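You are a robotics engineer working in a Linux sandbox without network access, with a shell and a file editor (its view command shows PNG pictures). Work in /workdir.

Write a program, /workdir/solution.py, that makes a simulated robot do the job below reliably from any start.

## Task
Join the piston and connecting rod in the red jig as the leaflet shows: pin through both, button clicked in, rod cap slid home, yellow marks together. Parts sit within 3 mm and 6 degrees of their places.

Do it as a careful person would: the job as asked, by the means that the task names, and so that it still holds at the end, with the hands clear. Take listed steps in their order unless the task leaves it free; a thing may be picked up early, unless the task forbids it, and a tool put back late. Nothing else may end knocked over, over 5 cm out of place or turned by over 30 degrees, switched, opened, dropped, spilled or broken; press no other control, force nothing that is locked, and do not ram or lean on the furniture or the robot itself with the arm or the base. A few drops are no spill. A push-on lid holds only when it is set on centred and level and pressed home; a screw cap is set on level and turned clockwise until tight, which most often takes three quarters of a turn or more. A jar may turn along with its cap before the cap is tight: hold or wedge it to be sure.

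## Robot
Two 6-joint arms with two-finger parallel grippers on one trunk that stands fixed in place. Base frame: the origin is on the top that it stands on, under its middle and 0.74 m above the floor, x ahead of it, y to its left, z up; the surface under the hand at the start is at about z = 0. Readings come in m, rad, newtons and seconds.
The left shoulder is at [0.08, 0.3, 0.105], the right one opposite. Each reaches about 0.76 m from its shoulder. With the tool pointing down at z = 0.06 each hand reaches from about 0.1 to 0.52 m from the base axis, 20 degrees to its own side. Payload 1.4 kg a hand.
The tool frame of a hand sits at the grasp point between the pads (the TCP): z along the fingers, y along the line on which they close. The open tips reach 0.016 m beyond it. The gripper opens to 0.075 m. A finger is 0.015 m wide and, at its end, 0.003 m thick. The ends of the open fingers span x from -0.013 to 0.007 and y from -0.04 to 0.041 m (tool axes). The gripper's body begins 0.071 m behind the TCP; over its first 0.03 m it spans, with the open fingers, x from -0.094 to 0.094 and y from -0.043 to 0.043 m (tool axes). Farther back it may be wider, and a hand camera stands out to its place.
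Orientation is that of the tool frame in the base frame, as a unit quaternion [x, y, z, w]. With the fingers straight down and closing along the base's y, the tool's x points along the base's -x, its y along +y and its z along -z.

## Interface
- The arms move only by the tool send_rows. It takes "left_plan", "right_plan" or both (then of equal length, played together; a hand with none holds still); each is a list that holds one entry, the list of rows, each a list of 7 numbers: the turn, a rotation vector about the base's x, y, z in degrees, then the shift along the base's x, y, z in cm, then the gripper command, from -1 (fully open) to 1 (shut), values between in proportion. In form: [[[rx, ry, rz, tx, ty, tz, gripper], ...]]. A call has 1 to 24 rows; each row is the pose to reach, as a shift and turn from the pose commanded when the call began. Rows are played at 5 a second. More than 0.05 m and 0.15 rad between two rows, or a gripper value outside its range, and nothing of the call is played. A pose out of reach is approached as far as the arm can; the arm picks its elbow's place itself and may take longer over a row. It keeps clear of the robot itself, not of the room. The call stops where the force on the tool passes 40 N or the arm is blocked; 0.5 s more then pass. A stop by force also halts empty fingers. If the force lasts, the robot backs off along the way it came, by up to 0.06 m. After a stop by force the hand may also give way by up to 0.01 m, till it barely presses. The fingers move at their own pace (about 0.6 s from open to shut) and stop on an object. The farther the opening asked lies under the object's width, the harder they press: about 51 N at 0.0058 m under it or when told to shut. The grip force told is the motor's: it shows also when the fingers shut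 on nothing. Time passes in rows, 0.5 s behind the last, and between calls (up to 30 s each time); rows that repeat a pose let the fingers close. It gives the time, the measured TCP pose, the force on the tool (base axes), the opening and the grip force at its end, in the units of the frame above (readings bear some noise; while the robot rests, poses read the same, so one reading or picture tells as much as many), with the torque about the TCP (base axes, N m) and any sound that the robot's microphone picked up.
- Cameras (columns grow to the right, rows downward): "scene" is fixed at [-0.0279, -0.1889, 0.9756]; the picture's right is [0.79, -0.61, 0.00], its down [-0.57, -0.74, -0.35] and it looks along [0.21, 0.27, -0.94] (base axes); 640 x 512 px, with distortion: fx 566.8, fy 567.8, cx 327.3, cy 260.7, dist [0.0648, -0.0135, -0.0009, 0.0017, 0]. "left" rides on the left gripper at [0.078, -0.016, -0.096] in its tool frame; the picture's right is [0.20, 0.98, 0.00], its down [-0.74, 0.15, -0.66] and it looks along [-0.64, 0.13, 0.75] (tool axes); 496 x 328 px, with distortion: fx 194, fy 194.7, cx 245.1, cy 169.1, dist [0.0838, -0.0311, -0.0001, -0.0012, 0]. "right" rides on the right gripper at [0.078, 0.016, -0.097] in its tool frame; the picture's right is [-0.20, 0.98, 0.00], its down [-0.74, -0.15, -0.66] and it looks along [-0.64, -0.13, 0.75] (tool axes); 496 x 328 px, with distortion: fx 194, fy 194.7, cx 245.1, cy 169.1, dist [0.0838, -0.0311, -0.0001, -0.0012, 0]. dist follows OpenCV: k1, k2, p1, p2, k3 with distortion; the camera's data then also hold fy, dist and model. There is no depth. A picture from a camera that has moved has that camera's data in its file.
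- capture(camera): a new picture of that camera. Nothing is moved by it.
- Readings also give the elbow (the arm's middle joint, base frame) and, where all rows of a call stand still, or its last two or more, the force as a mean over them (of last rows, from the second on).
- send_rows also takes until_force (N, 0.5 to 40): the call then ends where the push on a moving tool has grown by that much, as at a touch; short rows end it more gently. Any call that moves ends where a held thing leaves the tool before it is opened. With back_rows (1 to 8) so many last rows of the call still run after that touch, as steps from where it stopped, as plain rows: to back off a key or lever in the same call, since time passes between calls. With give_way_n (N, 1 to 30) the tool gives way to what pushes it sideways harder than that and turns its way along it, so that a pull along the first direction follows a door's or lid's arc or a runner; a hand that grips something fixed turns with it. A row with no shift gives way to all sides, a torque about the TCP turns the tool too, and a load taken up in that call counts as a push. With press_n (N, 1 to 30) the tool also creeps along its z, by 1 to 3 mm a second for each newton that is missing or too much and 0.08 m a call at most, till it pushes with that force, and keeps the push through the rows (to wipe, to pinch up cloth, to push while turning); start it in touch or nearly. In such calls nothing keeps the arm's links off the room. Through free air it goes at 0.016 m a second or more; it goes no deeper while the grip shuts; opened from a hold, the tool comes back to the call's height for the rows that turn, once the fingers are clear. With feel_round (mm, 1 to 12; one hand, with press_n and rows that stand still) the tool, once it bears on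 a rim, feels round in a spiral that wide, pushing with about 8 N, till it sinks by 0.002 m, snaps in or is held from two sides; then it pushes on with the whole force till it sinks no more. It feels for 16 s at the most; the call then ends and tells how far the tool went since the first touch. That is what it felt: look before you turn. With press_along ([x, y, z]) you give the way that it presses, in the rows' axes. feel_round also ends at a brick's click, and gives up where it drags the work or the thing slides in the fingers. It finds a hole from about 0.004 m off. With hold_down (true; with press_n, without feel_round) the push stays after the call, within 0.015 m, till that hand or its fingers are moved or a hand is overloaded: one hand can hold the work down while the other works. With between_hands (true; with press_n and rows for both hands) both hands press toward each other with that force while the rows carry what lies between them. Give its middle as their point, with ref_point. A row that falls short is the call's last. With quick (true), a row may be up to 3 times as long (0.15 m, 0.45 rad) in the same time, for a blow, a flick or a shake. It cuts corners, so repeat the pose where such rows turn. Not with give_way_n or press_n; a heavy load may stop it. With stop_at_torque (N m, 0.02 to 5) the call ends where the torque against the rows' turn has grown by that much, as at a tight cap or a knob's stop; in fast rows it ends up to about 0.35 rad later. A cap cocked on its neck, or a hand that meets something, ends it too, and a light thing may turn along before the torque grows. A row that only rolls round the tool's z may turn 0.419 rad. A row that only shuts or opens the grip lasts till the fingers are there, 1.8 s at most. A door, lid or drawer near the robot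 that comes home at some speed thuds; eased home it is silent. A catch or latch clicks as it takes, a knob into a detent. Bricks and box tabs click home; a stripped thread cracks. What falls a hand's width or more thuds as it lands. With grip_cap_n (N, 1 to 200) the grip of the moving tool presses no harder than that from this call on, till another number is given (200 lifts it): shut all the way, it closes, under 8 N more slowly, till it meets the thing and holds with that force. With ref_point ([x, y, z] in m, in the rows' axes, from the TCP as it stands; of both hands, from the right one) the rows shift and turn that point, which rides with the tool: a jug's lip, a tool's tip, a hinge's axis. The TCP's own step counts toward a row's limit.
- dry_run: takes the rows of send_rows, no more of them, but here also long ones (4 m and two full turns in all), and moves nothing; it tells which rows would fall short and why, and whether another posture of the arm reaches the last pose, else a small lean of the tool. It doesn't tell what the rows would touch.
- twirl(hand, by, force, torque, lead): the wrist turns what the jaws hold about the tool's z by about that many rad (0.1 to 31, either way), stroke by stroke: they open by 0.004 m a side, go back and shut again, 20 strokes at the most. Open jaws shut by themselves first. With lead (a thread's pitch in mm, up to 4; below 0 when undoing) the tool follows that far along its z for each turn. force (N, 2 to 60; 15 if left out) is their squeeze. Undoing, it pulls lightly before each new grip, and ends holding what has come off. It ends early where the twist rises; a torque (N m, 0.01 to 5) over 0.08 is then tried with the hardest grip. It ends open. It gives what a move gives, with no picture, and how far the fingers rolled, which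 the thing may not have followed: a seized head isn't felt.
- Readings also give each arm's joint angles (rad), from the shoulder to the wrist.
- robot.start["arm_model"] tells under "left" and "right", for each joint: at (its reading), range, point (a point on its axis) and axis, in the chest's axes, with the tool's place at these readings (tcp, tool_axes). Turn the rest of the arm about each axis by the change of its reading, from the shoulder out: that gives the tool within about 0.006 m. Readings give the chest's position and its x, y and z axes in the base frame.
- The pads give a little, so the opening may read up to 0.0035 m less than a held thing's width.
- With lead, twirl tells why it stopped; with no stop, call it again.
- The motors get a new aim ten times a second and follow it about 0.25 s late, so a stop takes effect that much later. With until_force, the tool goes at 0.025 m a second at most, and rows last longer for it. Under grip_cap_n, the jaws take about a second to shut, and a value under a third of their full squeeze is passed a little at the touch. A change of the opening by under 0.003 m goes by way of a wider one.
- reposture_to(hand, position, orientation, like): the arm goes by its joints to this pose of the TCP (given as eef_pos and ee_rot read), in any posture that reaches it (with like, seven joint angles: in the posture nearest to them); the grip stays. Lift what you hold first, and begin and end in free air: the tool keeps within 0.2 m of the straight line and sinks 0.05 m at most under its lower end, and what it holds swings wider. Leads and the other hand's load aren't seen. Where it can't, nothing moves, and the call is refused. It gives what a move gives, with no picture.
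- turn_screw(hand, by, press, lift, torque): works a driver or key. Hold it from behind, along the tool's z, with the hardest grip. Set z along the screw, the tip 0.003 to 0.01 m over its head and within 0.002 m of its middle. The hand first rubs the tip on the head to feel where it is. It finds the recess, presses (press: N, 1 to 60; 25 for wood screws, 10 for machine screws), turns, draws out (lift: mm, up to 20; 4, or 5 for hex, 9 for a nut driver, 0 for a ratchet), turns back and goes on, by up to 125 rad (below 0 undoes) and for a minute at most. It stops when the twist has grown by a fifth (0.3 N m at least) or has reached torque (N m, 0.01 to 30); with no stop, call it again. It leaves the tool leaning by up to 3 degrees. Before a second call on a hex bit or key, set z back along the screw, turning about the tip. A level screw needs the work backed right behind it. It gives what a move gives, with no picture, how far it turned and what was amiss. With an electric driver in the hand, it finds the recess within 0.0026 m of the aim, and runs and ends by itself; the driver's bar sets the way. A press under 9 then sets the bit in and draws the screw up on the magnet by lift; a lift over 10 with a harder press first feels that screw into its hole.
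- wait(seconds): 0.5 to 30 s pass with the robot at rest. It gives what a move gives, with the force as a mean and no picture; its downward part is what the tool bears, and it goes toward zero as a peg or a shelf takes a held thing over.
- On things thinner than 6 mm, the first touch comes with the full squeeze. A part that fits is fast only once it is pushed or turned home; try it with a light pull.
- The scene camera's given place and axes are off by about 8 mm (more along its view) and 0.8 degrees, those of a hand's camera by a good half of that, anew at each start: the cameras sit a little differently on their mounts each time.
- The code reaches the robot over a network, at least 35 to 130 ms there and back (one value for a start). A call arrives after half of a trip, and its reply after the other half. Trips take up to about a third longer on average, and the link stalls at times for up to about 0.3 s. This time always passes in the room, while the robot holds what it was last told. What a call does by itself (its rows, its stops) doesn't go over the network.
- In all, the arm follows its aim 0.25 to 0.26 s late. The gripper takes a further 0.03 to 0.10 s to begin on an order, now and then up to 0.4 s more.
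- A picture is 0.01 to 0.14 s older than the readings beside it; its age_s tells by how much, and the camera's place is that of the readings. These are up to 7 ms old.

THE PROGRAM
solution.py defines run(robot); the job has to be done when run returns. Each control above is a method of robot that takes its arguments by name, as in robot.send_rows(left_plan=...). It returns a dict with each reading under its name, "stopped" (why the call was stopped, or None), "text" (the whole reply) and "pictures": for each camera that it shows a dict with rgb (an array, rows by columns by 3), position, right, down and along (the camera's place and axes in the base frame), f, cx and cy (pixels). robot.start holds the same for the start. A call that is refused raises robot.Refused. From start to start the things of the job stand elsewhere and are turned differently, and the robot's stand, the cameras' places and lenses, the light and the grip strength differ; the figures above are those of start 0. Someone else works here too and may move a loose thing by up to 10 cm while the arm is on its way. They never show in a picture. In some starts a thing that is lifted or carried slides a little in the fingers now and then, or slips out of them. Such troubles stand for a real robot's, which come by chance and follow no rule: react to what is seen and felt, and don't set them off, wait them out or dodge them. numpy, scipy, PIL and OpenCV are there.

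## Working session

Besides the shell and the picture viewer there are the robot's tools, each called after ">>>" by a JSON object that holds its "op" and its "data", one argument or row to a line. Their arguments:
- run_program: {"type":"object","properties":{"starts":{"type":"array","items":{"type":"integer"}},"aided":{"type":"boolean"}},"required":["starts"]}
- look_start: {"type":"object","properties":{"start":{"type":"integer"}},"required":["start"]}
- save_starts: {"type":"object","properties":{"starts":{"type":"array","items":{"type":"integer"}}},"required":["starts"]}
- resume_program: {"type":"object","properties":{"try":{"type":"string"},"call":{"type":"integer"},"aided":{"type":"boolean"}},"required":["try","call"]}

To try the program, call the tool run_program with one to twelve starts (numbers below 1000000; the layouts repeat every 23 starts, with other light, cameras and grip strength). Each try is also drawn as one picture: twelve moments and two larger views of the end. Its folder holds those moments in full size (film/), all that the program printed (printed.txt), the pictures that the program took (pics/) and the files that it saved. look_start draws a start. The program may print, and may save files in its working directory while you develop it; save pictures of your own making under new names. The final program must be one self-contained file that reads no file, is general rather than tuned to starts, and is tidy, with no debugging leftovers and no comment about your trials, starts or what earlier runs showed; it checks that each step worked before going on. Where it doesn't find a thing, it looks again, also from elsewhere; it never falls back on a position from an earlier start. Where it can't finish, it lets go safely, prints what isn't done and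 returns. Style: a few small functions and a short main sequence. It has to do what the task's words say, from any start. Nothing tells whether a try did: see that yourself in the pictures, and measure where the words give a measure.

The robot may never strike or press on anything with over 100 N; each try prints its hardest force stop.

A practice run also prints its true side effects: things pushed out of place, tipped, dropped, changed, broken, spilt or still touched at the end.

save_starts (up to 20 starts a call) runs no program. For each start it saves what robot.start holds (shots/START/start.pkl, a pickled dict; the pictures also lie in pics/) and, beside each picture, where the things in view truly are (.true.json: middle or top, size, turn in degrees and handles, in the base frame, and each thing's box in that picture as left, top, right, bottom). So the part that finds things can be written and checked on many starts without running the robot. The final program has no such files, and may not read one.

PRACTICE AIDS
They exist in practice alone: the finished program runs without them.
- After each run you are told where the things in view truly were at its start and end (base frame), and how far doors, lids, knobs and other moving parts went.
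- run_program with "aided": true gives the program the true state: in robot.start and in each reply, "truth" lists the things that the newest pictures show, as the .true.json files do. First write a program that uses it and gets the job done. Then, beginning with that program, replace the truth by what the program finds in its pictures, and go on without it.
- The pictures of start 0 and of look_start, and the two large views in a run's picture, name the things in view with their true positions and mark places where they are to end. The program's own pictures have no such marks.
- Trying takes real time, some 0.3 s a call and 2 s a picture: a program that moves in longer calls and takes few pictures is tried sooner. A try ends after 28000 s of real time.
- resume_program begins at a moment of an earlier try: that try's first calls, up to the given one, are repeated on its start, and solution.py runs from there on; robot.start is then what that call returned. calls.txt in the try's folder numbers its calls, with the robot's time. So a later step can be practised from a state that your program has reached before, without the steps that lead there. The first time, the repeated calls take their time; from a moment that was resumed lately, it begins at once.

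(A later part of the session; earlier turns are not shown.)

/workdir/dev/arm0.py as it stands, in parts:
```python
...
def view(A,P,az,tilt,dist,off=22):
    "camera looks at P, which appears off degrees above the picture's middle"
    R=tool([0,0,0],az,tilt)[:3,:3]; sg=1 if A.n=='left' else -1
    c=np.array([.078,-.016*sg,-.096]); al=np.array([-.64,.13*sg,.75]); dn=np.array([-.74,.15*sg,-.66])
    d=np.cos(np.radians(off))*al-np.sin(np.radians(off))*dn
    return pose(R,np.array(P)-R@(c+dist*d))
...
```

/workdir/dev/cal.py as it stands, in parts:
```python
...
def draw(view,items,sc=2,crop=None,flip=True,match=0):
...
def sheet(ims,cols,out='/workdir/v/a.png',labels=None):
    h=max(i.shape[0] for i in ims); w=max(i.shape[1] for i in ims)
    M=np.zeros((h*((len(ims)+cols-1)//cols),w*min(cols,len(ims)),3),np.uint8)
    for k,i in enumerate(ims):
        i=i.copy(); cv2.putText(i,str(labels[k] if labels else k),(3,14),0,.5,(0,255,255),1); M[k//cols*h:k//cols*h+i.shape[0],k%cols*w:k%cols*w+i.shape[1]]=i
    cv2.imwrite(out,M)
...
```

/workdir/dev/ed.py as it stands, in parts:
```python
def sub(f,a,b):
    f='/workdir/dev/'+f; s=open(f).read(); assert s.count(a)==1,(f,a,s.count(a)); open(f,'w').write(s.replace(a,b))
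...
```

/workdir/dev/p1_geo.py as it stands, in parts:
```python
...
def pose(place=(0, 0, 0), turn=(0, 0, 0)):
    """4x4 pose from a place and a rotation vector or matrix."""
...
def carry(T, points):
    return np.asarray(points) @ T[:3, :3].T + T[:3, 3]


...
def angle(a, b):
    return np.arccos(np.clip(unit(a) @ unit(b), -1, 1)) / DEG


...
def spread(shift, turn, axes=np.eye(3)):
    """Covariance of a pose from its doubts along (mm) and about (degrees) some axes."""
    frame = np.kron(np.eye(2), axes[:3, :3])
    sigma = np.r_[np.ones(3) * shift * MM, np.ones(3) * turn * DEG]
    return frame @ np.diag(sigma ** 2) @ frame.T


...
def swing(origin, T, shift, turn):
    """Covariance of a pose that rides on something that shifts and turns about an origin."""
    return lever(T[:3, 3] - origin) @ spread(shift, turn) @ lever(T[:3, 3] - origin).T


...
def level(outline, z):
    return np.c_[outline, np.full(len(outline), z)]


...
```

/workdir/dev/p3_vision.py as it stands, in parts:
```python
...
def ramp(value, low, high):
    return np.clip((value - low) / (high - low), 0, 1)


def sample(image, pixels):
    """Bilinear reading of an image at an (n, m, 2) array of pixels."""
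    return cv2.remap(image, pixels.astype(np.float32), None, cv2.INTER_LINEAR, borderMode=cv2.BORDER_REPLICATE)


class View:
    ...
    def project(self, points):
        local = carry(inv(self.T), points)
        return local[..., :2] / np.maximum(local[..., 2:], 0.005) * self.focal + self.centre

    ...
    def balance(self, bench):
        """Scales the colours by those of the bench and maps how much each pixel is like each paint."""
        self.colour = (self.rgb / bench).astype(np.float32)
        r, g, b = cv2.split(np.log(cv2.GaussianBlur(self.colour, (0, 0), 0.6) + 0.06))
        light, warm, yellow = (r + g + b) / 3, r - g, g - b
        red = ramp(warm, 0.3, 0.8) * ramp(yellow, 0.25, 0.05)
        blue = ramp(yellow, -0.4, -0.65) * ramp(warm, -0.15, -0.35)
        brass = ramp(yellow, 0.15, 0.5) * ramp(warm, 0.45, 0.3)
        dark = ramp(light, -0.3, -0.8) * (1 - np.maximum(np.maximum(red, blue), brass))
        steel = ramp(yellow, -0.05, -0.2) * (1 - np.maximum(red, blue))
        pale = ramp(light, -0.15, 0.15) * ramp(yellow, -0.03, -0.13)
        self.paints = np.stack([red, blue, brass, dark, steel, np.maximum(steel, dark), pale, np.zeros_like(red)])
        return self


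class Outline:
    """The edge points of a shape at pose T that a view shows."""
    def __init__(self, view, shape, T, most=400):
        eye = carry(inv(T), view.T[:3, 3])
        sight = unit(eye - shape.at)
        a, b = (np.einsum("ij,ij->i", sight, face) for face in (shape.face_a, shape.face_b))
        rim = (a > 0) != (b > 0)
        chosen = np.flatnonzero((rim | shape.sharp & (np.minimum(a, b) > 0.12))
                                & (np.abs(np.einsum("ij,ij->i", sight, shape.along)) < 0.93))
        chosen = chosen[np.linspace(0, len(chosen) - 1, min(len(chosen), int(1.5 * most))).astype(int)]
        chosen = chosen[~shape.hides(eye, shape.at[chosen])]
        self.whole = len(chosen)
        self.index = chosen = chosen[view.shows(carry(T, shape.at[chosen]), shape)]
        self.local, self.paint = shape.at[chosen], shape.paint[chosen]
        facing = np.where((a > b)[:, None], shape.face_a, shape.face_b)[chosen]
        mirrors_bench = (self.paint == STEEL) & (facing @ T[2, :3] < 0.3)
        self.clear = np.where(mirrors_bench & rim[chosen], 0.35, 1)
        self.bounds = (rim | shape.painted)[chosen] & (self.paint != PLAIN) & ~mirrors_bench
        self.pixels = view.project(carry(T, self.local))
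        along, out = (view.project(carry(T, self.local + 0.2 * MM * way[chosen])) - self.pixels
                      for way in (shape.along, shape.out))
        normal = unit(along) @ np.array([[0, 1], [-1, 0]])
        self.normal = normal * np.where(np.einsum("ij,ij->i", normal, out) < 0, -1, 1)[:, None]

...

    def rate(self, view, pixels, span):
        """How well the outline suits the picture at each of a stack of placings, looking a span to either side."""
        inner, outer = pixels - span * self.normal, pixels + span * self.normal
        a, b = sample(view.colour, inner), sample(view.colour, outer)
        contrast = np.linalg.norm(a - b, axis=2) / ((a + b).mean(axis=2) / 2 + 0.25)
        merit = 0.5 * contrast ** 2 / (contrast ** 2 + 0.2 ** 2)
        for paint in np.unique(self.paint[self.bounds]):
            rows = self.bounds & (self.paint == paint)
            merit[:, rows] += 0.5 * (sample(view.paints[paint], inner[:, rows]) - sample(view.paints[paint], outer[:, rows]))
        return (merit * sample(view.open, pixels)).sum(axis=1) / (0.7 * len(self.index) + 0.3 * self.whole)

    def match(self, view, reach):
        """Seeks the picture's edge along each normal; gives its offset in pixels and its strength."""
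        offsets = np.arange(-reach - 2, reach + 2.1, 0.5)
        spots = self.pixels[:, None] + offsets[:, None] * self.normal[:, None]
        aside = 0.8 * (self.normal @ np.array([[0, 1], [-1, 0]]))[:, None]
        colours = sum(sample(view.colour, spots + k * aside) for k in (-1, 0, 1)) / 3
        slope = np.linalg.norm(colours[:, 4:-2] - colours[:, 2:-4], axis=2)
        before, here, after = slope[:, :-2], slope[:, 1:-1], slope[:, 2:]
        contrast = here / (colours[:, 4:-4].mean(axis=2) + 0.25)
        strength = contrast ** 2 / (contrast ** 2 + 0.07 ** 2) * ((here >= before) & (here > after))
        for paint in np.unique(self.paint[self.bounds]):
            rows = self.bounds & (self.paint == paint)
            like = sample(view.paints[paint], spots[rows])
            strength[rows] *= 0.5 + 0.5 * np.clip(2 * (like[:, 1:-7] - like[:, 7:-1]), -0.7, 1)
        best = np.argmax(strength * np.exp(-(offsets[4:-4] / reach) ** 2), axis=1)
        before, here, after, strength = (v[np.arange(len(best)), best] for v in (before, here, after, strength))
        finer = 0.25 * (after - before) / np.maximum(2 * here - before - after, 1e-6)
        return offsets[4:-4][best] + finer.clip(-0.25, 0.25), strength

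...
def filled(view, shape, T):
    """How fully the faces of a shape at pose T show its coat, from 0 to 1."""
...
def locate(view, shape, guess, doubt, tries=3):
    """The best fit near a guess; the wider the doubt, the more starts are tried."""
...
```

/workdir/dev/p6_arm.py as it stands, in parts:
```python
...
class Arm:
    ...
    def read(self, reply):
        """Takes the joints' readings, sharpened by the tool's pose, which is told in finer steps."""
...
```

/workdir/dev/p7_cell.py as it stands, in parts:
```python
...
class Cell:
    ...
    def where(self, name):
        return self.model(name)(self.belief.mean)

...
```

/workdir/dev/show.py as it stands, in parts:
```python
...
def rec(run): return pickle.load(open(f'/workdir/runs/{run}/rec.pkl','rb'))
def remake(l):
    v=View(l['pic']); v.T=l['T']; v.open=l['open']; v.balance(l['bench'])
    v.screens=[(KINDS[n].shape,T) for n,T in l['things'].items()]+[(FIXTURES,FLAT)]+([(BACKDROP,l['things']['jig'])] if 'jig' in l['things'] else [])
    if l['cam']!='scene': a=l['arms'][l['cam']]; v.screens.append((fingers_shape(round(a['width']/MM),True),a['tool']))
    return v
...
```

View /workdir/v/a.png

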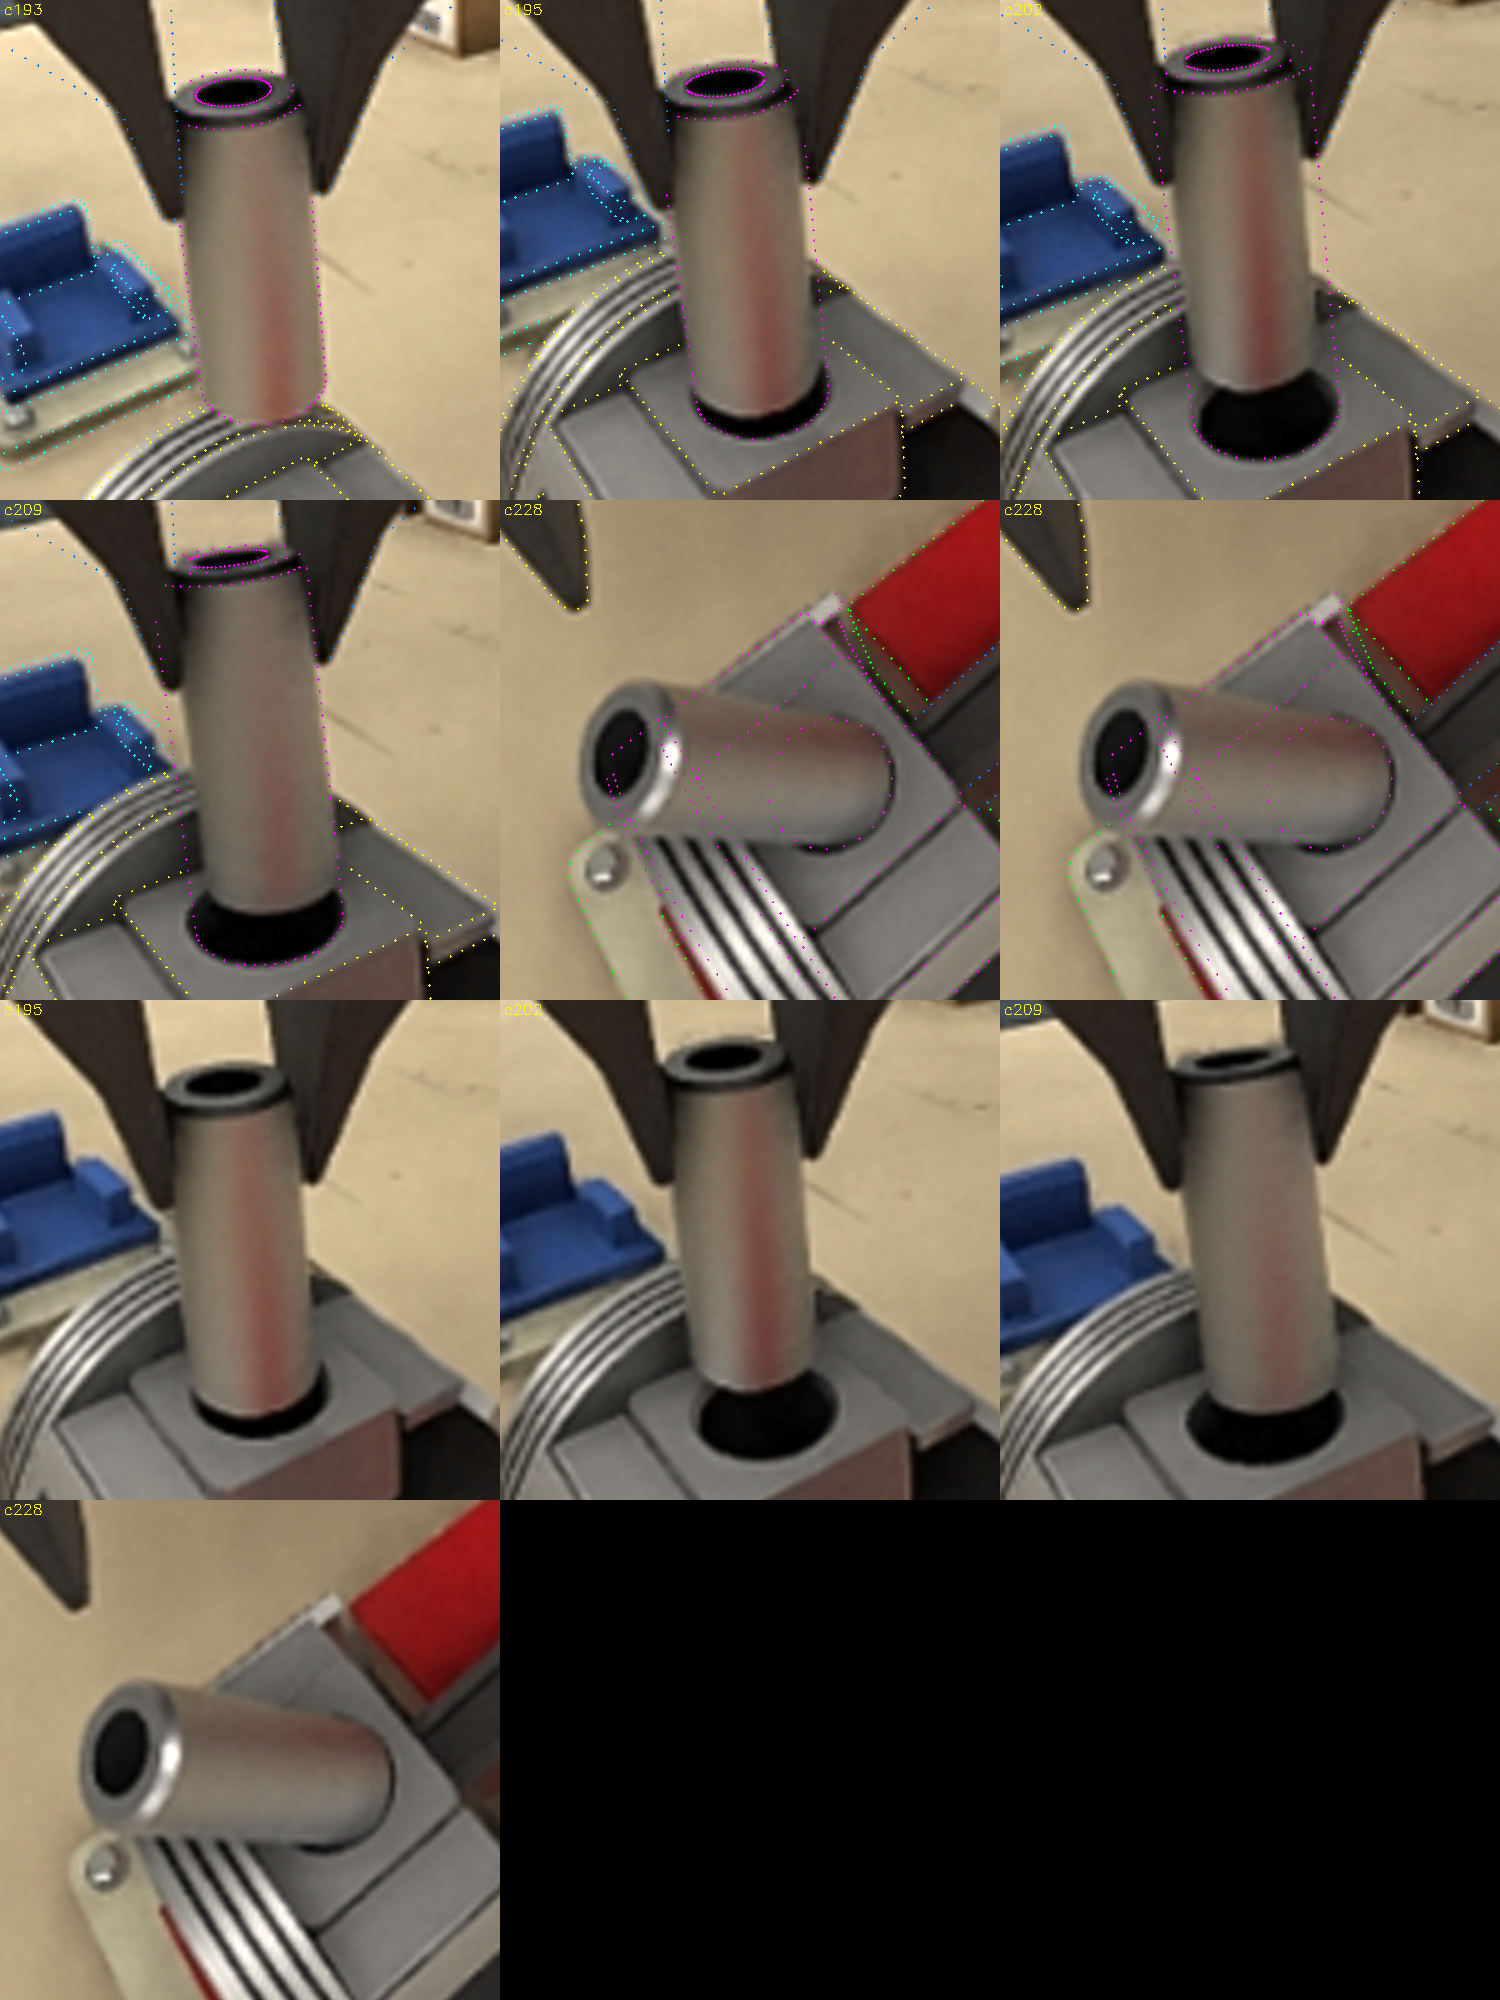

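```bash
cd /workdir/dev; cat ed.py; sed -n 1,110p p1_geo.py; ls ../runs | awk -F_ '{print $1}' | sort | uniq -c | tail -12; df -h /workdir | tail -1
```

```text
def sub(f,a,b):
    f='/workdir/dev/'+f; s=open(f).read(); assert s.count(a)==1,(f,a,s.count(a)); open(f,'w').write(s.replace(a,b))
def cut(f,a,b,new):
    "replaces from a up to (not including) b; b None = end"
    f='/workdir/dev/'+f; s=open(f).read(); assert s.count(a)==1,(f,a,s.count(a)); i=s.index(a); j=len(s) if b is None else s.index(b,i+1); open(f,'w').write(s[:i]+new+s[j:])
import collections
import contextlib
import functools
import itertools
import re

import cv2
import numpy as np
from scipy.spatial import ConvexHull
from scipy.spatial.transform import Rotation

MM = 0.001
DEG = np.pi / 180
X, Y, Z = np.eye(3)
DICE = np.random.default_rng(0)


# ---------------------------------------------------------------- poses

def unit(v):
    v = np.asarray(v, float)
    return v / (np.linalg.norm(v, axis=-1, keepdims=True) + 1e-12)


def pose(place=(0, 0, 0), turn=(0, 0, 0)):
    """4x4 pose from a place and a rotation vector or matrix."""
    T = np.eye(4)
    turn = np.asarray(turn, float)
    T[:3, :3] = turn if turn.ndim == 2 else cv2.Rodrigues(turn)[0]
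    T[:3, 3] = place
    return T


def spin(axis, degrees):
    return pose(turn=unit(axis) * degrees * DEG)


def inv(T):
    return pose(-T[:3, :3].T @ T[:3, 3], T[:3, :3].T)


def carry(T, points):
    return np.asarray(points) @ T[:3, :3].T + T[:3, 3]


def rotvec(R):
    sine = np.array([R[2, 1] - R[1, 2], R[0, 2] - R[2, 0], R[1, 0] - R[0, 1]]) / 2
    size, cosine = np.linalg.norm(sine), (R[0, 0] + R[1, 1] + R[2, 2] - 1) / 2
    if cosine < -0.99:
        return Rotation.from_matrix(R[:3, :3]).as_rotvec()
    return sine * (np.arctan2(size, cosine) / size if size > 1e-9 else 1)


def gap(A, B):
    """Shift and turn, in the outer axes, that lead from pose A to pose B."""
    return np.r_[B[:3, 3] - A[:3, 3], rotvec(B[:3, :3] @ A[:3, :3].T)]


def moved(T, step):
    """Pose T after a shift and a turn about its own origin, in the outer axes."""
    turn = pose(turn=step[3:])[:3, :3] if len(step) > 3 else np.eye(3)
    return pose(T[:3, 3] + step[:3], turn @ T[:3, :3])


def angle(a, b):
    return np.arccos(np.clip(unit(a) @ unit(b), -1, 1)) / DEG


def turns(axis, angles, place=(0, 0, 0)):
    """Stack of poses that lie at a place and are turned about x, y or z."""
    T = np.zeros(np.shape(angles) + (4, 4)) + pose(place)
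    i, j = (axis + 1) % 3, (axis + 2) % 3
    T[..., i, i] = T[..., j, j] = np.cos(angles)
    T[..., j, i] = np.sin(angles)
    T[..., i, j] = -T[..., j, i]
    return T


def spread(shift, turn, axes=np.eye(3)):
    """Covariance of a pose from its doubts along (mm) and about (degrees) some axes."""
    frame = np.kron(np.eye(2), axes[:3, :3])
    sigma = np.r_[np.ones(3) * shift * MM, np.ones(3) * turn * DEG]
    return frame @ np.diag(sigma ** 2) @ frame.T


def lever(arm):
    """Turns the step of a body at one point into its step at the end of an arm from there."""
    return np.block([[np.eye(3), np.cross(np.eye(3), arm).T], [np.zeros((3, 3)), np.eye(3)]])


def swing(origin, T, shift, turn):
    """Covariance of a pose that rides on something that shifts and turns about an origin."""
    return lever(T[:3, 3] - origin) @ spread(shift, turn) @ lever(T[:3, 3] - origin).T


def raised(T, height):
    return T + np.outer((0, 0, height, 0), (0, 0, 0, 1))


def laid(T, height):
    return pose((*T[:2, 3], height), np.arctan2(T[1, 0], T[0, 0]) * Z)


# ---------------------------------------------------------------- shapes

RED, BLUE, BRASS, DARK, STEEL, METAL, PALE, PLAIN = range(8)


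class Shape:
    """Union of convex solids (corners, paint) and painted marks (outline, normals, paint), given in mm.
      4 015
     12 016
      4 017
      6 018
     12 019
      6 020
      6 021
      6 022
      6 023
      6 024
      6 025
      6 026
/dev/vda        252G  8.9G   73G  11% /
```

```bash
cd /workdir/dev; cat > /tmp/e1.py <<'EOF'
from ed import *
sub('p3_vision.py',"""        self.paints = np.stack([red, blue, brass, dark, steel, np.maximum(steel, dark), pale, np.zeros_like(red)])
""","""        self.paints = np.stack([red, blue, brass, dark, steel, np.maximum(steel, dark), pale, np.zeros_like(red)])
        self.black = ramp(light, -1.0, -1.6)
""")
sub('p3_vision.py',"""        self.clear = np.where(mirrors_bench & rim[chosen], 0.35, 1)
""","""        self.gleams = mirrors_bench & rim[chosen]
        self.clear = np.where(self.gleams, 0.35, 1)
""")
sub('p3_vision.py',"""        merit = 0.5 * contrast ** 2 / (contrast ** 2 + 0.2 ** 2)
""","""        merit = 0.5 * contrast ** 2 / (contrast ** 2 + 0.2 ** 2) * self.lit(sample(view.black, inner), sample(view.black, outer))
""")
sub('p3_vision.py',"""    def rate(self, view, pixels, span):
""","""    def lit(self, black_inside, black_outside):
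        \"\"\"A face that mirrors the bench is not black, so the rim of a hole behind it is none of its edges.\"\"\"
        return 1 - 0.9 * self.gleams * np.clip(2 * (black_inside - black_outside), 0, 1)

    def rate(self, view, pixels, span):
""")
sub('p3_vision.py',"""        strength = contrast ** 2 / (contrast ** 2 + 0.07 ** 2) * ((here >= before) & (here > after))
""","""        strength = contrast ** 2 / (contrast ** 2 + 0.07 ** 2) * ((here >= before) & (here > after))
        black = sample(view.black, spots).T
        strength *= self.lit(black[1:-7], black[7:-1]).T
""")
EOF
./r /tmp/e1.py
cat > t51.py <<'EOF'
"t51 part runs... : held-part fits with and without the black veto"
from t10 import *
import glob
name=sys.argv[1]; lit=Outline.lit; rows=[]
for pat in sys.argv[2:]:
  for d in sorted(glob.glob(f'/workdir/runs/{pat}*')):
    run=os.path.basename(d)
    try: R=rec(run)
    except Exception: continue
    prev=None
    for l in R['looks']:
        if l['cam']=='scene' or name not in l['things'] or name not in l['fits']: continue
        a=l['arms'][l['cam']]; held=a['held']==name
        if name=='pin' and not held and l['call']%3: continue
        if name!='pin' and l['call']%3: continue
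        v=remake(l); T=l['things'][name]; out=[]
        if held and prev is not None and prev[0]==l['cam'] and l['call']-prev[2]<9: T=a['tool']@prev[1]
        fr=np.kron(np.eye(2),a['tool'][:3,:3])
        doubt=fr@swing(PAD,inv(a['tool'])@T,(4,.6,4),(1.5,7,1.5))@fr.T if held else spread(.7,.7)
        for veto in (0,1):
            Outline.lit=lit if veto else (lambda s,i,o:np.ones_like(i))
            out.append(locate(v,KINDS[name].shape,T,doubt))
        if held: prev=(l['cam'],inv(a['tool'])@out[1].T,l['call'])
        tip=np.linalg.norm(np.diff([carry(f.T,(0,0,-.024*np.sign(f.T[2,2]))) for f in out],axis=0))*1000
        rows.append((held,out[0].score,out[1].score,tip))
        if tip>1.2 or out[0].score-out[1].score>.08: print(run,l['call'],'held' if held else '',f'{out[0].score:.2f} {out[1].score:.2f} tip {tip:.1f}')
rows=np.array(rows)
for h in (0,1):
    r=rows[rows[:,0]==h]; print(h,len(r),np.percentile(r[:,1:],[5,50,95],axis=0).round(2).T.tolist())
EOF
(./r t51.py pin 022 023 026 > /tmp/a.txt 2>&1 &  ./r t51.py piston 022 023 > /tmp/b.txt 2>&1; wait); cat /tmp/a.txt; tail -30 /tmp/b.txt
```

```text
022_start104 173 held 0.66 0.59 tip 3.3
023_start124 191 held 0.62 0.61 tip 6.6
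026_start14 254 held 0.77 0.75 tip 1.7
026_start14 256 held 0.77 0.76 tip 5.4
0 71 [[0.27, 0.64, 0.8], [0.27, 0.64, 0.8], [0.0, 0.0, 0.01]]
1 76 [[0.47, 0.66, 0.84], [0.47, 0.66, 0.84], [0.0, 0.01, 0.65]]
022_start104 66 held 0.53 0.54 tip 2.1
0 116 [[0.37, 0.54, 0.66], [0.37, 0.54, 0.66], [0.0, 0.0, 0.04]]
1 25 [[0.51, 0.55, 0.62], [0.51, 0.55, 0.62], [0.01, 0.02, 0.08]]
```

```bash
cd /workdir/dev; cat > t52.py <<'EOF'
from t10 import *
lit=Outline.lit; ims=[]; lab=[]
for run,c0,cs in (('026_start12',193,(195,202,209,216)),('022_start104',171,(173,)),('023_start124',189,(191,)),('026_start14',252,(254,256))):
    R=rec(run); L=lambda c:min(R['looks'],key=lambda l:abs(l['call']-c))
    l=L(c0); H=inv(l['arms'][l['cam']]['tool'])@l['things']['pin']
    for c in cs:
        l=L(c); v=remake(l); a=l['arms'][l['cam']]; T=a['tool']@H; fr=np.kron(np.eye(2),a['tool'][:3,:3])
        slip=fr@swing(PAD,H,(4,.4,4),(1.5,7,1.5))@fr.T+spread(.5,.4)
        for veto in (0,1):
            Outline.lit=lit if veto else (lambda s,i,o:np.ones_like(i))
            fs=[locate(v,KINDS['pin'].shape,T,d,n) for d,n in((spread(.7,.7),3),(slip,3),(4*slip,10))]
            wrong=Fit(v,KINDS['pin'].shape,l['things']['pin'],spread(.7,.7),l['things']['pin'])
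            print(run,c,veto,[f'{f.score:.2f}/{f.surprise:.0f}' for f in fs],f'as believed {wrong.score:.2f}')
            f=max(fs,key=lambda f:f.score)
            ims.append(draw(v,[(KINDS['pin'].shape,f.T)],4,(T[:3,3],50))); lab.append(f'{c} v{veto}')
sheet(ims,4,labels=lab)
EOF
./r t52.py
```

```text
026_start12 195 0 ['0.42/0', '0.42/0', '0.76/1'] as believed 0.77
026_start12 195 1 ['0.42/0', '0.43/0', '0.59/7'] as believed 0.72
026_start12 202 0 ['0.49/0', '0.50/0', '0.62/7'] as believed 0.63
026_start12 202 1 ['0.49/0', '0.50/0', '0.63/1'] as believed 0.57
026_start12 209 0 ['0.21/0', '0.77/2', '0.77/0'] as believed 0.63
026_start12 209 1 ['0.21/0', '0.77/2', '0.77/0'] as believed 0.57
026_start12 216 0 ['0.19/2', '0.52/14', '0.62/6'] as believed 0.25
026_start12 216 1 ['0.19/2', '0.52/14', '0.75/9'] as believed 0.25
022_start104 173 0 ['0.61/0', '0.59/0', '0.59/0'] as believed 0.61
022_start104 173 1 ['0.61/0', '0.67/1', '0.61/0'] as believed 0.61
023_start124 191 0 ['0.63/0', '0.62/0', '0.62/1'] as believed 0.63
023_start124 191 1 ['0.63/0', '0.62/0', '0.60/0'] as believed 0.63
026_start14 254 0 ['0.72/0', '0.76/1', '0.78/1'] as believed 0.72
026_start14 254 1 ['0.72/0', '0.75/1', '0.78/1'] as believed 0.72
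026_start14 256 0 ['0.73/0', '0.76/1', '0.78/1'] as believed 0.74
026_start14 256 1 ['0.73/0', '0.75/0', '0.76/0'] as believed 0.74
```

View /workdir/v/a.png

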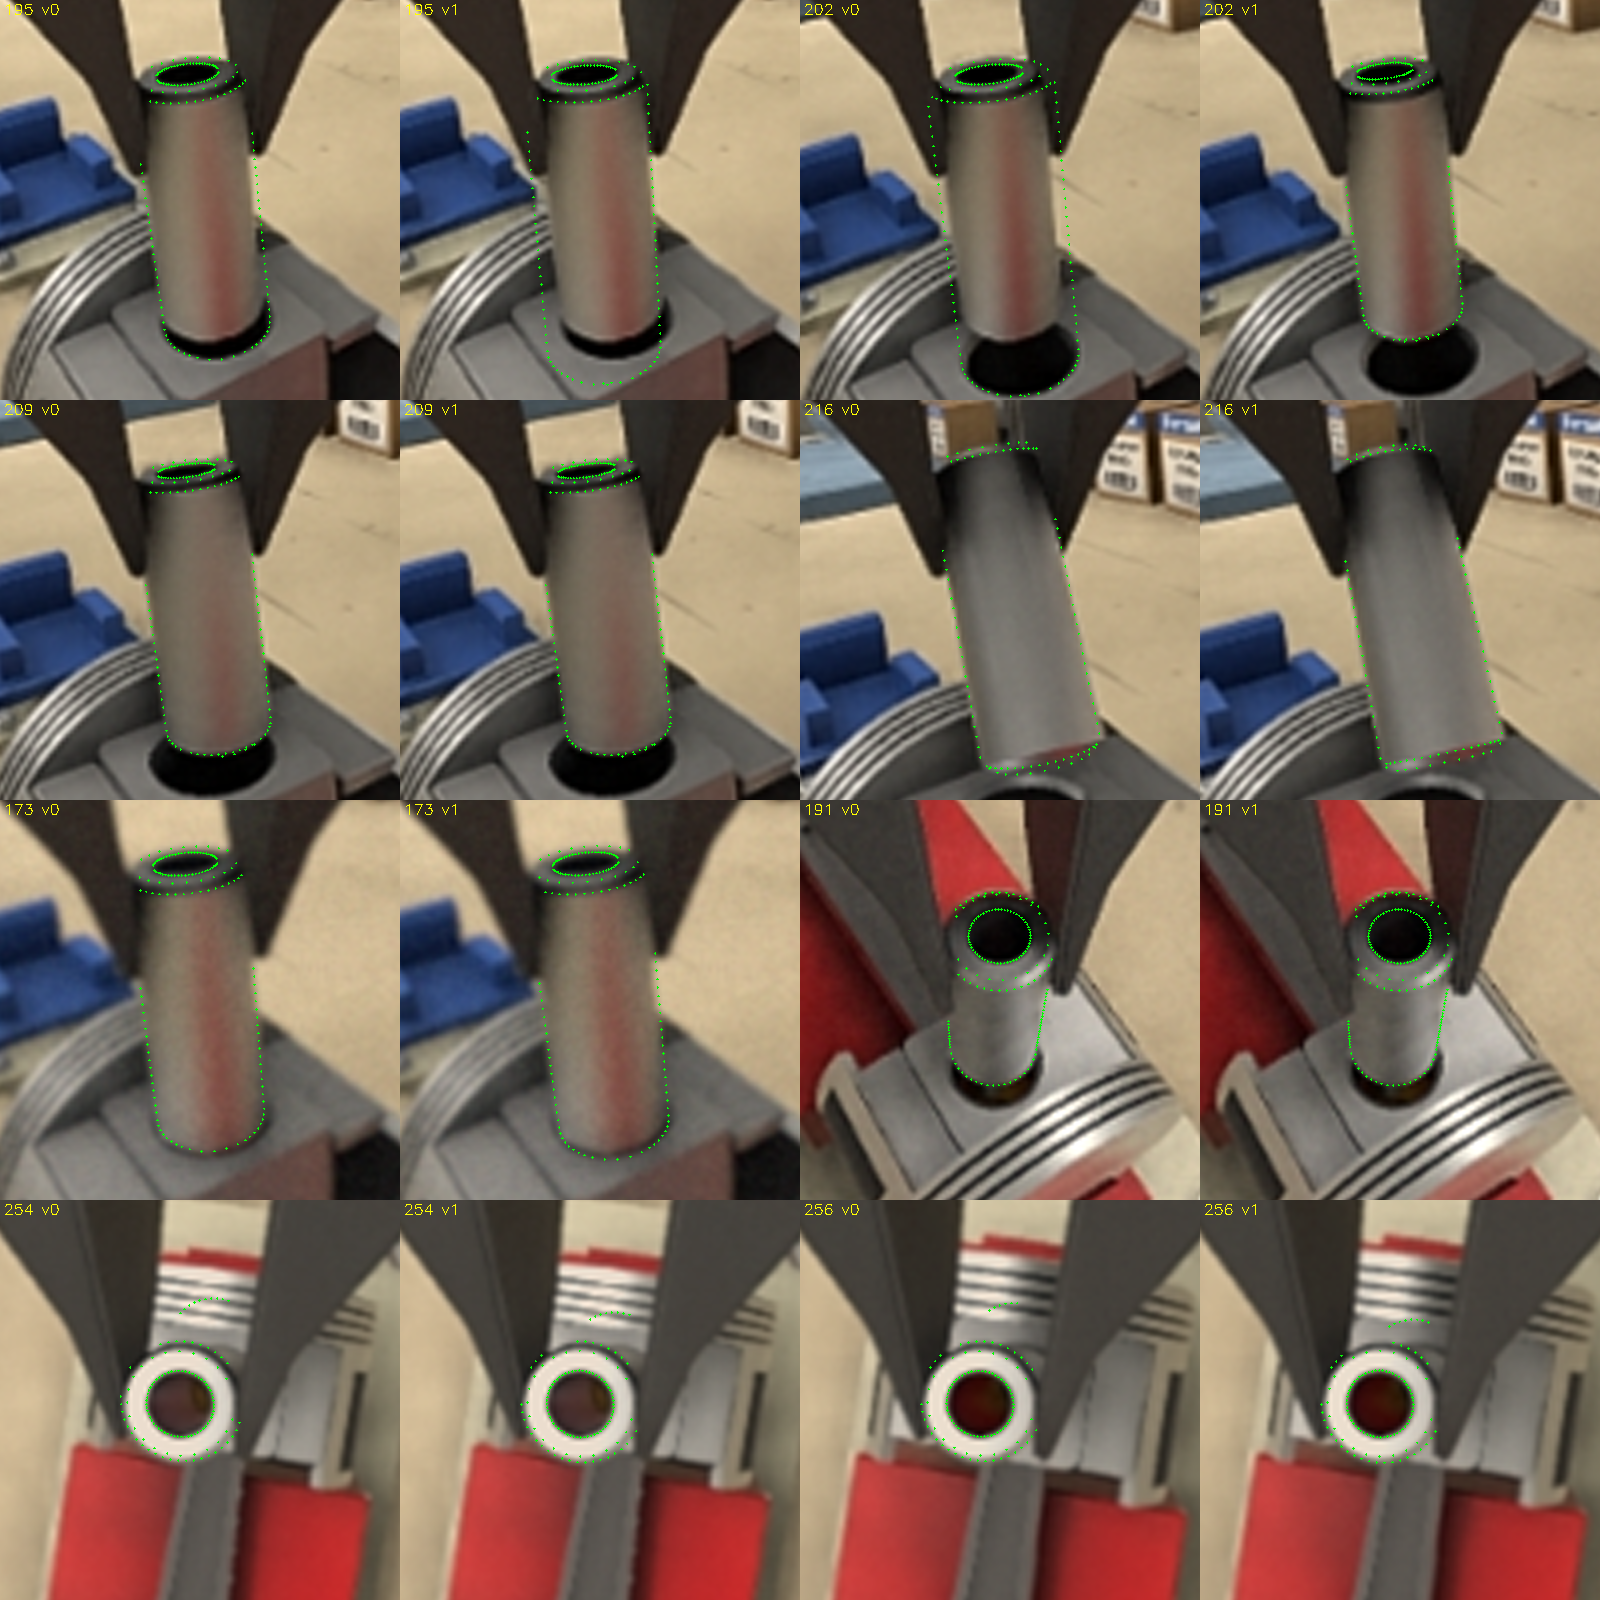

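```bash
cd /workdir/dev; cat > t53.py <<'EOF'
"held pin: edge score and fill"
from t10 import *
import glob
name=sys.argv[1]
for pat in sys.argv[2:]:
  for d in sorted(glob.glob(f'/workdir/runs/{pat}*')):
    run=os.path.basename(d)
    try: R=rec(run)
    except Exception: continue
    o=''
    for l in R['looks']:
        if l['cam']=='scene' or name not in l['things'] or l['arms'][l['cam']]['held']!=name: continue
        v=remake(l); T=l['things'][name]; f=Fit(v,KINDS[name].shape,T,spread(.5,.5),T); fl=filled(v,KINDS[name].shape,f.T)
        o+=f" c{l['call']}:{f.score/max(fl,.01):.2f}x{fl:.2f}"
    print(run,o)
EOF
./r t53.py pin 021 022 023 026
```

```text
021_start10  c190:0.67x1.00 c213:0.65x1.00 c216:0.76x1.00 c233:0.41x1.00 c236:0.75x1.00 c238:0.75x1.00
021_start18  c227:0.83x0.62 c230:0.60x1.00 c232:0.62x1.00
021_start39  c166:0.80x1.00 c169:0.78x1.00 c171:0.76x1.00
021_start40  c154:0.70x1.00 c157:0.81x1.00 c159:0.79x1.00
021_start42  c171:0.86x0.93 c174:0.84x0.77 c176:0.79x0.79
021_start45  c196:0.72x1.00 c199:0.80x1.00 c221:0.68x1.00 c223:0.86x1.00 c225:0.81x1.00 c232:0.80x1.00
022_start104  c168:0.64x0.95 c171:0.66x0.91 c173:0.67x0.90
022_start105  c177:0.58x1.00 c180:0.77x1.00 c182:0.76x1.00 c187:0.77x1.00 c193:0.79x1.00
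022_start106  c174:0.71x1.00 c176:0.81x1.00 c178:0.77x1.00
022_start112  c146:0.87x0.84 c149:0.85x0.80 c151:0.84x0.91
022_start115  c184:0.88x1.00 c186:0.89x1.00 c188:0.85x1.00
022_start95  c146:0.72x0.83 c149:0.65x0.76 c151:0.59x0.79
023_start116  c166:0.73x1.00 c169:0.72x1.00 c186:0.64x1.00 c225:0.62x1.00 c229:0.73x0.85 c245:0.63x0.97 c248:0.86x0.66 c250:0.84x0.76
023_start117  c146:0.50x1.00 c149:0.71x0.98 c151:0.70x1.00
023_start119  c205:0.90x0.43 c208:0.70x1.00 c210:0.66x0.87 c215:0.71x1.00 c220:0.68x1.00 c225:0.54x1.00
023_start120  c198:0.60x0.88 c201:0.59x1.00 c244:0.65x1.00 c247:0.77x0.99 c266:0.64x1.00 c269:0.66x1.00 c271:0.66x1.00
023_start122  c192:0.54x0.91 c195:0.63x1.00 c197:0.64x1.00
023_start124  c148:0.78x1.00 c151:0.75x1.00 c167:0.64x1.00 c171:0.82x0.82 c186:0.44x0.31 c189:0.58x1.00 c191:0.63x0.99
026_start0  c298:0.58x1.00 c300:0.62x1.00 c302:0.62x1.00
026_start12  c190:0.56x0.88 c193:0.87x0.56 c195:0.71x1.00 c202:0.56x1.00 c209:0.57x1.00 c216:0.19x1.00
026_start14  c207:0.63x1.00 c232:0.75x1.00 c234:0.81x1.00 c251:0.62x1.00 c254:0.72x1.00 c256:0.74x1.00
026_start19  c161:0.69x0.86 c164:0.67x1.00 c166:0.66x1.00
026_start3  c348:0.66x1.00 c372:0.82x1.00 c376:0.83x1.00 c398:0.79x1.00
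026_start7 
```

```bash
cd /workdir/dev; (for p in piston button; do echo $p; ./r t53.py $p 022 023 | sed -E 's/c[0-9]+://g; s/0\././g; s/x1.00//g' | cut -c1-170; done > /tmp/a.txt & for p in rod cap; do echo $p; ./r t53.py $p 022 023 | sed -E 's/c[0-9]+://g; s/0\././g; s/x1.00//g' | cut -c1-170; done > /tmp/b.txt; wait); cat /tmp/a.txt /tmp/b.txt
```

```text
piston
022_start104  .48 .52 .55 .53 .53 .54 .54
022_start105  .55 .53 .53 .56 .56 .56
022_start106  .58 .54 .53 .50 .51 .51 .49
022_start112  .58 .56 .58 .59 .59 .59
022_start115  .52 .55 .55 .55 .55
022_start95  .56 .55 .56 .55 .55
023_start116  .56 .55 .59 .57 .55 .55 .57
023_start117  .52 .52 .52 .54 .55
023_start119  .53 .49 .56 .54 .54 .54 .53 .55
023_start120  .53 .50 .51 .50 .50
023_start122  .54 .56 .54 .52 .52 .52 .53
023_start124  .58 .60 .62 .62 .63
button
022_start104  .59 .59 .41
022_start105  .80 .70x.99 .68x.87
022_start106  .67 .67 .63 .65
022_start112  .92 .65 .59
022_start115  .82 .79 .74
022_start95  .59 .47x.99 .49x.93
023_start116  .62 .57 .83 .78 .68
023_start117  .76 .71 .64
023_start119  .83 .75 .67 .79 .73 .71
023_start120  .71 .74 .93 .92 .75 .71 .69
023_start122  .93 .80 .68
023_start124  .61x.77 .71 .92 .73 .70
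rod
022_start104  .64 .60 .63 .67 .63 .68 .75 .70 .74
022_start105  .61 .60 .64 .63 .64 .62 .58 .62 .59 .63 .59
022_start106  .76 .73 .77 .75 .76 .71 .78 .76 .75
022_start112  .82 .84 .83 .83 .83 .85 .89
022_start115  .25 .82 .77 .79 .78 .76 .83 .86
022_start95  .81 .74 .78 .53 .53 .51 .51
023_start116  .64 .64 .66 .75 .77 .84 .83
023_start117  .61 .56 .60 .54 .56 .58 .52
023_start119  .20 .84 .79 .78 .72 .72 .73 .80 .71 .73 .77
023_start120  .77 .71 .60 .63 .72 .74 .66 .74 .68 .73 .64 .66 .63 .64
023_start122  .83 .72 .70 .70 .70 .74 .72 .74 .74 .74 .71 .73 .74 .71
023_start124  .70 .81 .78 .81 .78 .80 .87
cap
022_start104  .63 .59 .55 .66 .67 .67
022_start105  .71 .73 .71 .74 .74 .71
022_start106  .72 .68 .69 .70 .73 .64 .66 .69
022_start112  .70 .71 .68 .74 .76 .76
022_start115  .67 .64 .64 .73 .75 .75
022_start95  .62 .59 .58 .62 .66 .63
023_start116  .76 .71 .64 .77 .81 .80
023_start117  .72 .70 .69 .61 .57 .62 .65 .63
023_start119  .72 .74 .64 .79 .81 .79
023_start120  .70 .69 .71 .54 .57 .61
023_start122  .68 .72 .65 .73 .74 .74
023_start124  .71 .77 .70 .68 .72 .72 .76 .71 .73
```

```bash
cd /workdir/dev; cat > t54.py <<'EOF'
"looks after the pin was let go at the bore: standing-pin scores with/without fill, ring and centre brightness"
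from t10 import *
import glob,re,lib
fill=lib.filled; ims=[]; lab=[]
for pat in sys.argv[1:]:
  for d in sorted(glob.glob(f'/workdir/runs/{pat}*')):
    run=os.path.basename(d)
    try: R=rec(run)
    except Exception: continue
    txt=open(d+'/notes.txt').read().split('STEP ')
    calls=[]
    for s in txt:
        if s.startswith(('insert_pin','push_pin')):
            tail=s.rsplit('let_go',1)[1] if s.startswith('insert') and 'let_go' in s else s.rsplit('press',1)[-1] if s.startswith('push') else ''
            if 'relocate' not in tail: calls+=[int(c) for c in re.findall(r'^look \d+ \w+ c(\d+)',tail,re.M)]
    for l in R['looks']:
        if l['call'] not in calls: continue
        l['things'].pop('pin',None); v=remake(l); J,P=l['things']['jig'],l['things']['piston']
        B=lambda z:pose(P[:3,3]+z*MM*Z,J[:3,:3]); o=[]
        for f in (fill,lambda *a:1.0):
            lib.filled=f
            fit=max((locate(v,KINDS['pin'].shape,B(z),spread((1,1,4),2)) for z in range(10,46,7)),key=merit_of)
            o.append(f'{fit.score:.2f}@{(fit.T[2,3]-P[2,3])*1000:.0f}')
            fit=locate(v,KINDS['pin'].shape,B(47),swing(B(26)[:3,3],B(47),1.5,(15,15,1)),10); o.append(f'ck{fit.score:.2f}t{angle(fit.T[:3,2],Z):.0f}@{(fit.T[2,3]-P[2,3])*1000:.0f}')
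        m=[np.median(sample(v.colour,v.project(carry(B(z),level(arc(r),0)*MM))[None])[...,2]) for r,z in((2.5,23),(6.7,23),(13.5,28))]
        print(run,l['call'],*o,f'centre/ring {m[0]/m[1]:.2f} ring/boss {m[1]/m[2]:.2f} slant {angle(v.T[:3,3]-P[:3,3],Z):.0f}')
        ims.append(draw(v,[],3,(B(28)[:3,3],40))); lab.append(run[1:3]+run[9:]+f" {l['call']}")
sheet(ims,8,labels=lab)
EOF
./r t54.py 020 021 022 023 026
```

```text
020_start1 235 0.33@13 ck0.33t24@47 0.33@13 ck0.33t24@47 centre/ring 0.26 ring/boss 0.51 slant 18
020_start1 237 0.68@8 ck0.29t12@47 0.69@8 ck0.27t10@47 centre/ring 0.19 ring/boss 0.82 slant 9
020_start1 252 0.33@9 ck0.28t27@47 0.33@9 ck0.28t27@47 centre/ring 0.10 ring/boss 0.46 slant 21
020_start1 254 0.28@24 ck0.31t50@47 0.27@25 ck0.32t50@47 centre/ring 0.05 ring/boss 0.75 slant 39
020_start15 186 0.75@33 ck0.45t8@47 0.75@34 ck0.47t8@47 centre/ring 1.37 ring/boss 0.88 slant 18
020_start15 191 0.63@31 ck0.36t13@47 0.63@31 ck0.36t13@47 centre/ring 1.05 ring/boss 0.79 slant 31
020_start15 193 0.69@31 ck0.27t18@46 0.69@31 ck0.27t18@47 centre/ring 0.79 ring/boss 0.88 slant 38
020_start15 200 0.35@10 ck0.43t37@47 0.34@9 ck0.43t37@47 centre/ring 0.07 ring/boss 0.66 slant 32
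020_start15 202 0.30@7 ck0.27t25@47 0.30@7 ck0.28t25@47 centre/ring 0.33 ring/boss 0.74 slant 39
020_start15 222 0.31@8 ck0.27t20@47 0.30@11 ck0.25t15@47 centre/ring 0.09 ring/boss 0.47 slant 15
020_start15 228 0.32@30 ck0.34t33@47 0.32@30 ck0.34t33@47 centre/ring 0.08 ring/boss 0.59 slant 27
020_start4 233 0.32@12 ck0.30t21@47 0.32@12 ck0.30t21@47 centre/ring 0.27 ring/boss 0.47 slant 15
020_start4 235 0.83@6 ck0.32t12@47 0.94@6 ck0.31t7@47 centre/ring 0.20 ring/boss 0.77 slant 8
020_start4 246 0.34@14 ck0.31t17@47 0.34@14 ck0.31t23@47 centre/ring 0.15 ring/boss 0.60 slant 16
020_start8 281 0.79@32 ck0.36t11@46 0.79@32 ck0.37t11@46 centre/ring 1.31 ring/boss 0.87 slant 23
020_start8 294 0.69@10 ck0.31t29@47 0.69@10 ck0.33t31@47 centre/ring 0.09 ring/boss 1.04 slant 6
020_start8 305 0.33@11 ck0.33t22@47 0.33@14 ck0.34t22@47 centre/ring 0.20 ring/boss 0.61 slant 16
020_start9 243 0.28@11 ck0.31t24@47 0.28@11 ck0.31t23@47 centre/ring 0.18 ring/boss 0.68 slant 18
021_start10 247 0.32@13 ck0.34t28@47 0.33@14 ck0.35t28@47 centre/ring 0.12 ring/boss 0.74 slant 23
021_start18 243 0.33@9 ck0.37t28@46 0.33@9 ck0.35t34@47 centre/ring 0.03 ring/boss 0.65 slant 28
021_start39 180 0.32@8 ck0.29t19@47 0.32@8 ck0.29t19@47 centre/ring 0.09 ring/boss 0.68 slant 16
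021_start40 166 0.69@30 ck0.42t8@47 0.69@30 ck0.42t8@47 centre/ring 1.39 ring/boss 0.75 slant 16
021_start40 179 0.36@9 ck0.29t35@46 0.36@9 ck0.28t35@46 centre/ring 0.17 ring/boss 0.53 slant 16
021_start40 181 0.57@8 ck0.30t14@47 0.59@8 ck0.30t13@47 centre/ring 0.18 ring/boss 0.77 slant 10
021_start40 194 0.31@7 ck0.35t51@47 0.31@7 ck0.35t51@47 centre/ring 0.07 ring/boss 0.71 slant 40
021_start42 185 0.32@13 ck0.31t27@47 0.32@33 ck0.32t27@47 centre/ring 0.06 ring/boss 0.52 slant 21
021_start42 189 0.46@13 ck0.26t5@47 0.49@12 ck0.26t5@47 centre/ring 0.07 ring/boss 1.09 slant 7
021_start45 241 0.33@15 ck0.27t22@47 0.33@12 ck0.29t21@47 centre/ring 0.21 ring/boss 0.53 slant 16
021_start45 243 0.67@8 ck0.32t30@47 0.67@8 ck0.29t32@46 centre/ring 0.07 ring/boss 1.13 slant 7
021_start45 256 0.35@7 ck0.32t21@49 0.35@7 ck0.30t12@47 centre/ring 0.04 ring/boss 0.77 slant 40
022_start104 182 0.29@13 ck0.29t26@47 0.35@8 ck0.29t26@47 centre/ring 0.09 ring/boss 0.54 slant 21
022_start104 185 0.34@9 ck0.29t23@47 0.34@9 ck0.29t23@47 centre/ring 0.23 ring/boss 0.58 slant 19
022_start105 203 0.28@9 ck0.38t39@47 0.28@9 ck0.38t39@47 centre/ring 0.22 ring/boss 0.72 slant 33
022_start106 186 0.45@9 ck0.30t20@47 0.45@9 ck0.30t21@47 centre/ring 0.15 ring/boss 0.57 slant 17
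022_start112 156 0.95@5 ck0.28t31@46 0.70@9 ck0.33t31@47 centre/ring 0.11 ring/boss 0.98 slant 7
022_start112 171 0.29@12 ck0.29t17@47 0.30@11 ck0.32t22@47 centre/ring 0.11 ring/boss 0.70 slant 16
022_start115 196 0.78@6 ck0.32t20@47 0.33@15 ck0.31t21@47 centre/ring 0.16 ring/boss 0.65 slant 16
022_start95 163 0.60@5 ck0.27t20@47 0.29@8 ck0.35t20@47 centre/ring 0.09 ring/boss 0.85 slant 15
023_start116 258 0.35@10 ck0.29t1@47 0.35@10 ck0.32t21@47 centre/ring 0.21 ring/boss 0.55 slant 16
023_start116 260 0.48@15 ck0.28t8@47 0.71@7 ck0.30t13@47 centre/ring 0.18 ring/boss 0.87 slant 9
023_start116 273 0.36@8 ck0.32t52@48 0.36@8 ck0.34t48@46 centre/ring 0.17 ring/boss 0.75 slant 39
023_start117 162 0.69@32 ck0.41t9@47 0.69@32 ck0.41t9@47 centre/ring 1.45 ring/boss 0.96 slant 18
023_start117 176 0.30@16 ck0.27t18@47 0.31@16 ck0.31t19@47 centre/ring 0.11 ring/boss 0.44 slant 14
023_start117 178 0.33@8 ck0.33t53@47 0.29@48 ck0.28t1@47 centre/ring 0.02 ring/boss 0.88 slant 38
023_start119 235 0.75@35 ck0.31t1@47 0.75@35 ck0.37t10@47 centre/ring 1.22 ring/boss 0.88 slant 16
023_start119 259 0.32@9 ck0.39t36@47 0.32@9 ck0.38t36@47 centre/ring 0.15 ring/boss 0.78 slant 30
023_start119 261 0.35@8 ck0.40t45@46 0.36@9 ck0.39t45@46 centre/ring 0.17 ring/boss 0.77 slant 37
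023_start119 279 0.30@12 ck0.32t22@47 0.31@19 ck0.30t16@47 centre/ring 0.10 ring/boss 0.76 slant 16
023_start120 278 0.41@13 ck0.29t20@47 0.41@13 ck0.22t27@47 centre/ring 0.15 ring/boss 0.71 slant 15
023_start122 205 0.31@9 ck0.35t42@47 0.31@9 ck0.36t41@47 centre/ring 0.15 ring/boss 0.73 slant 35
023_start124 199 0.37@8 ck0.31t24@47 0.37@8 ck0.32t24@47 centre/ring 0.18 ring/boss 0.74 slant 18
023_start124 212 0.33@25 ck0.56t24@46 0.33@25 ck0.56t24@46 centre/ring 0.04 ring/boss 0.71 slant 34
026_start0 312 0.31@12 ck0.26t22@47 0.31@12 ck0.27t21@47 centre/ring 0.16 ring/boss 0.55 slant 17
026_start12 228 0.14@40 ck0.68t27@46 0.19@40 ck0.68t27@46 centre/ring 1.26 ring/boss 0.90 slant 19
026_start14 261 0.39@10 ck0.34t29@47 0.29@11 ck0.34t29@47 centre/ring 0.20 ring/boss 0.68 slant 24
026_start19 177 0.31@16 ck0.28t22@47 0.33@13 ck0.27t23@47 centre/ring 0.13 ring/boss 0.47 slant 19
026_start19 180 0.29@14 ck0.28t24@47 0.29@13 ck0.28t24@47 centre/ring 0.18 ring/boss 0.60 slant 19
```

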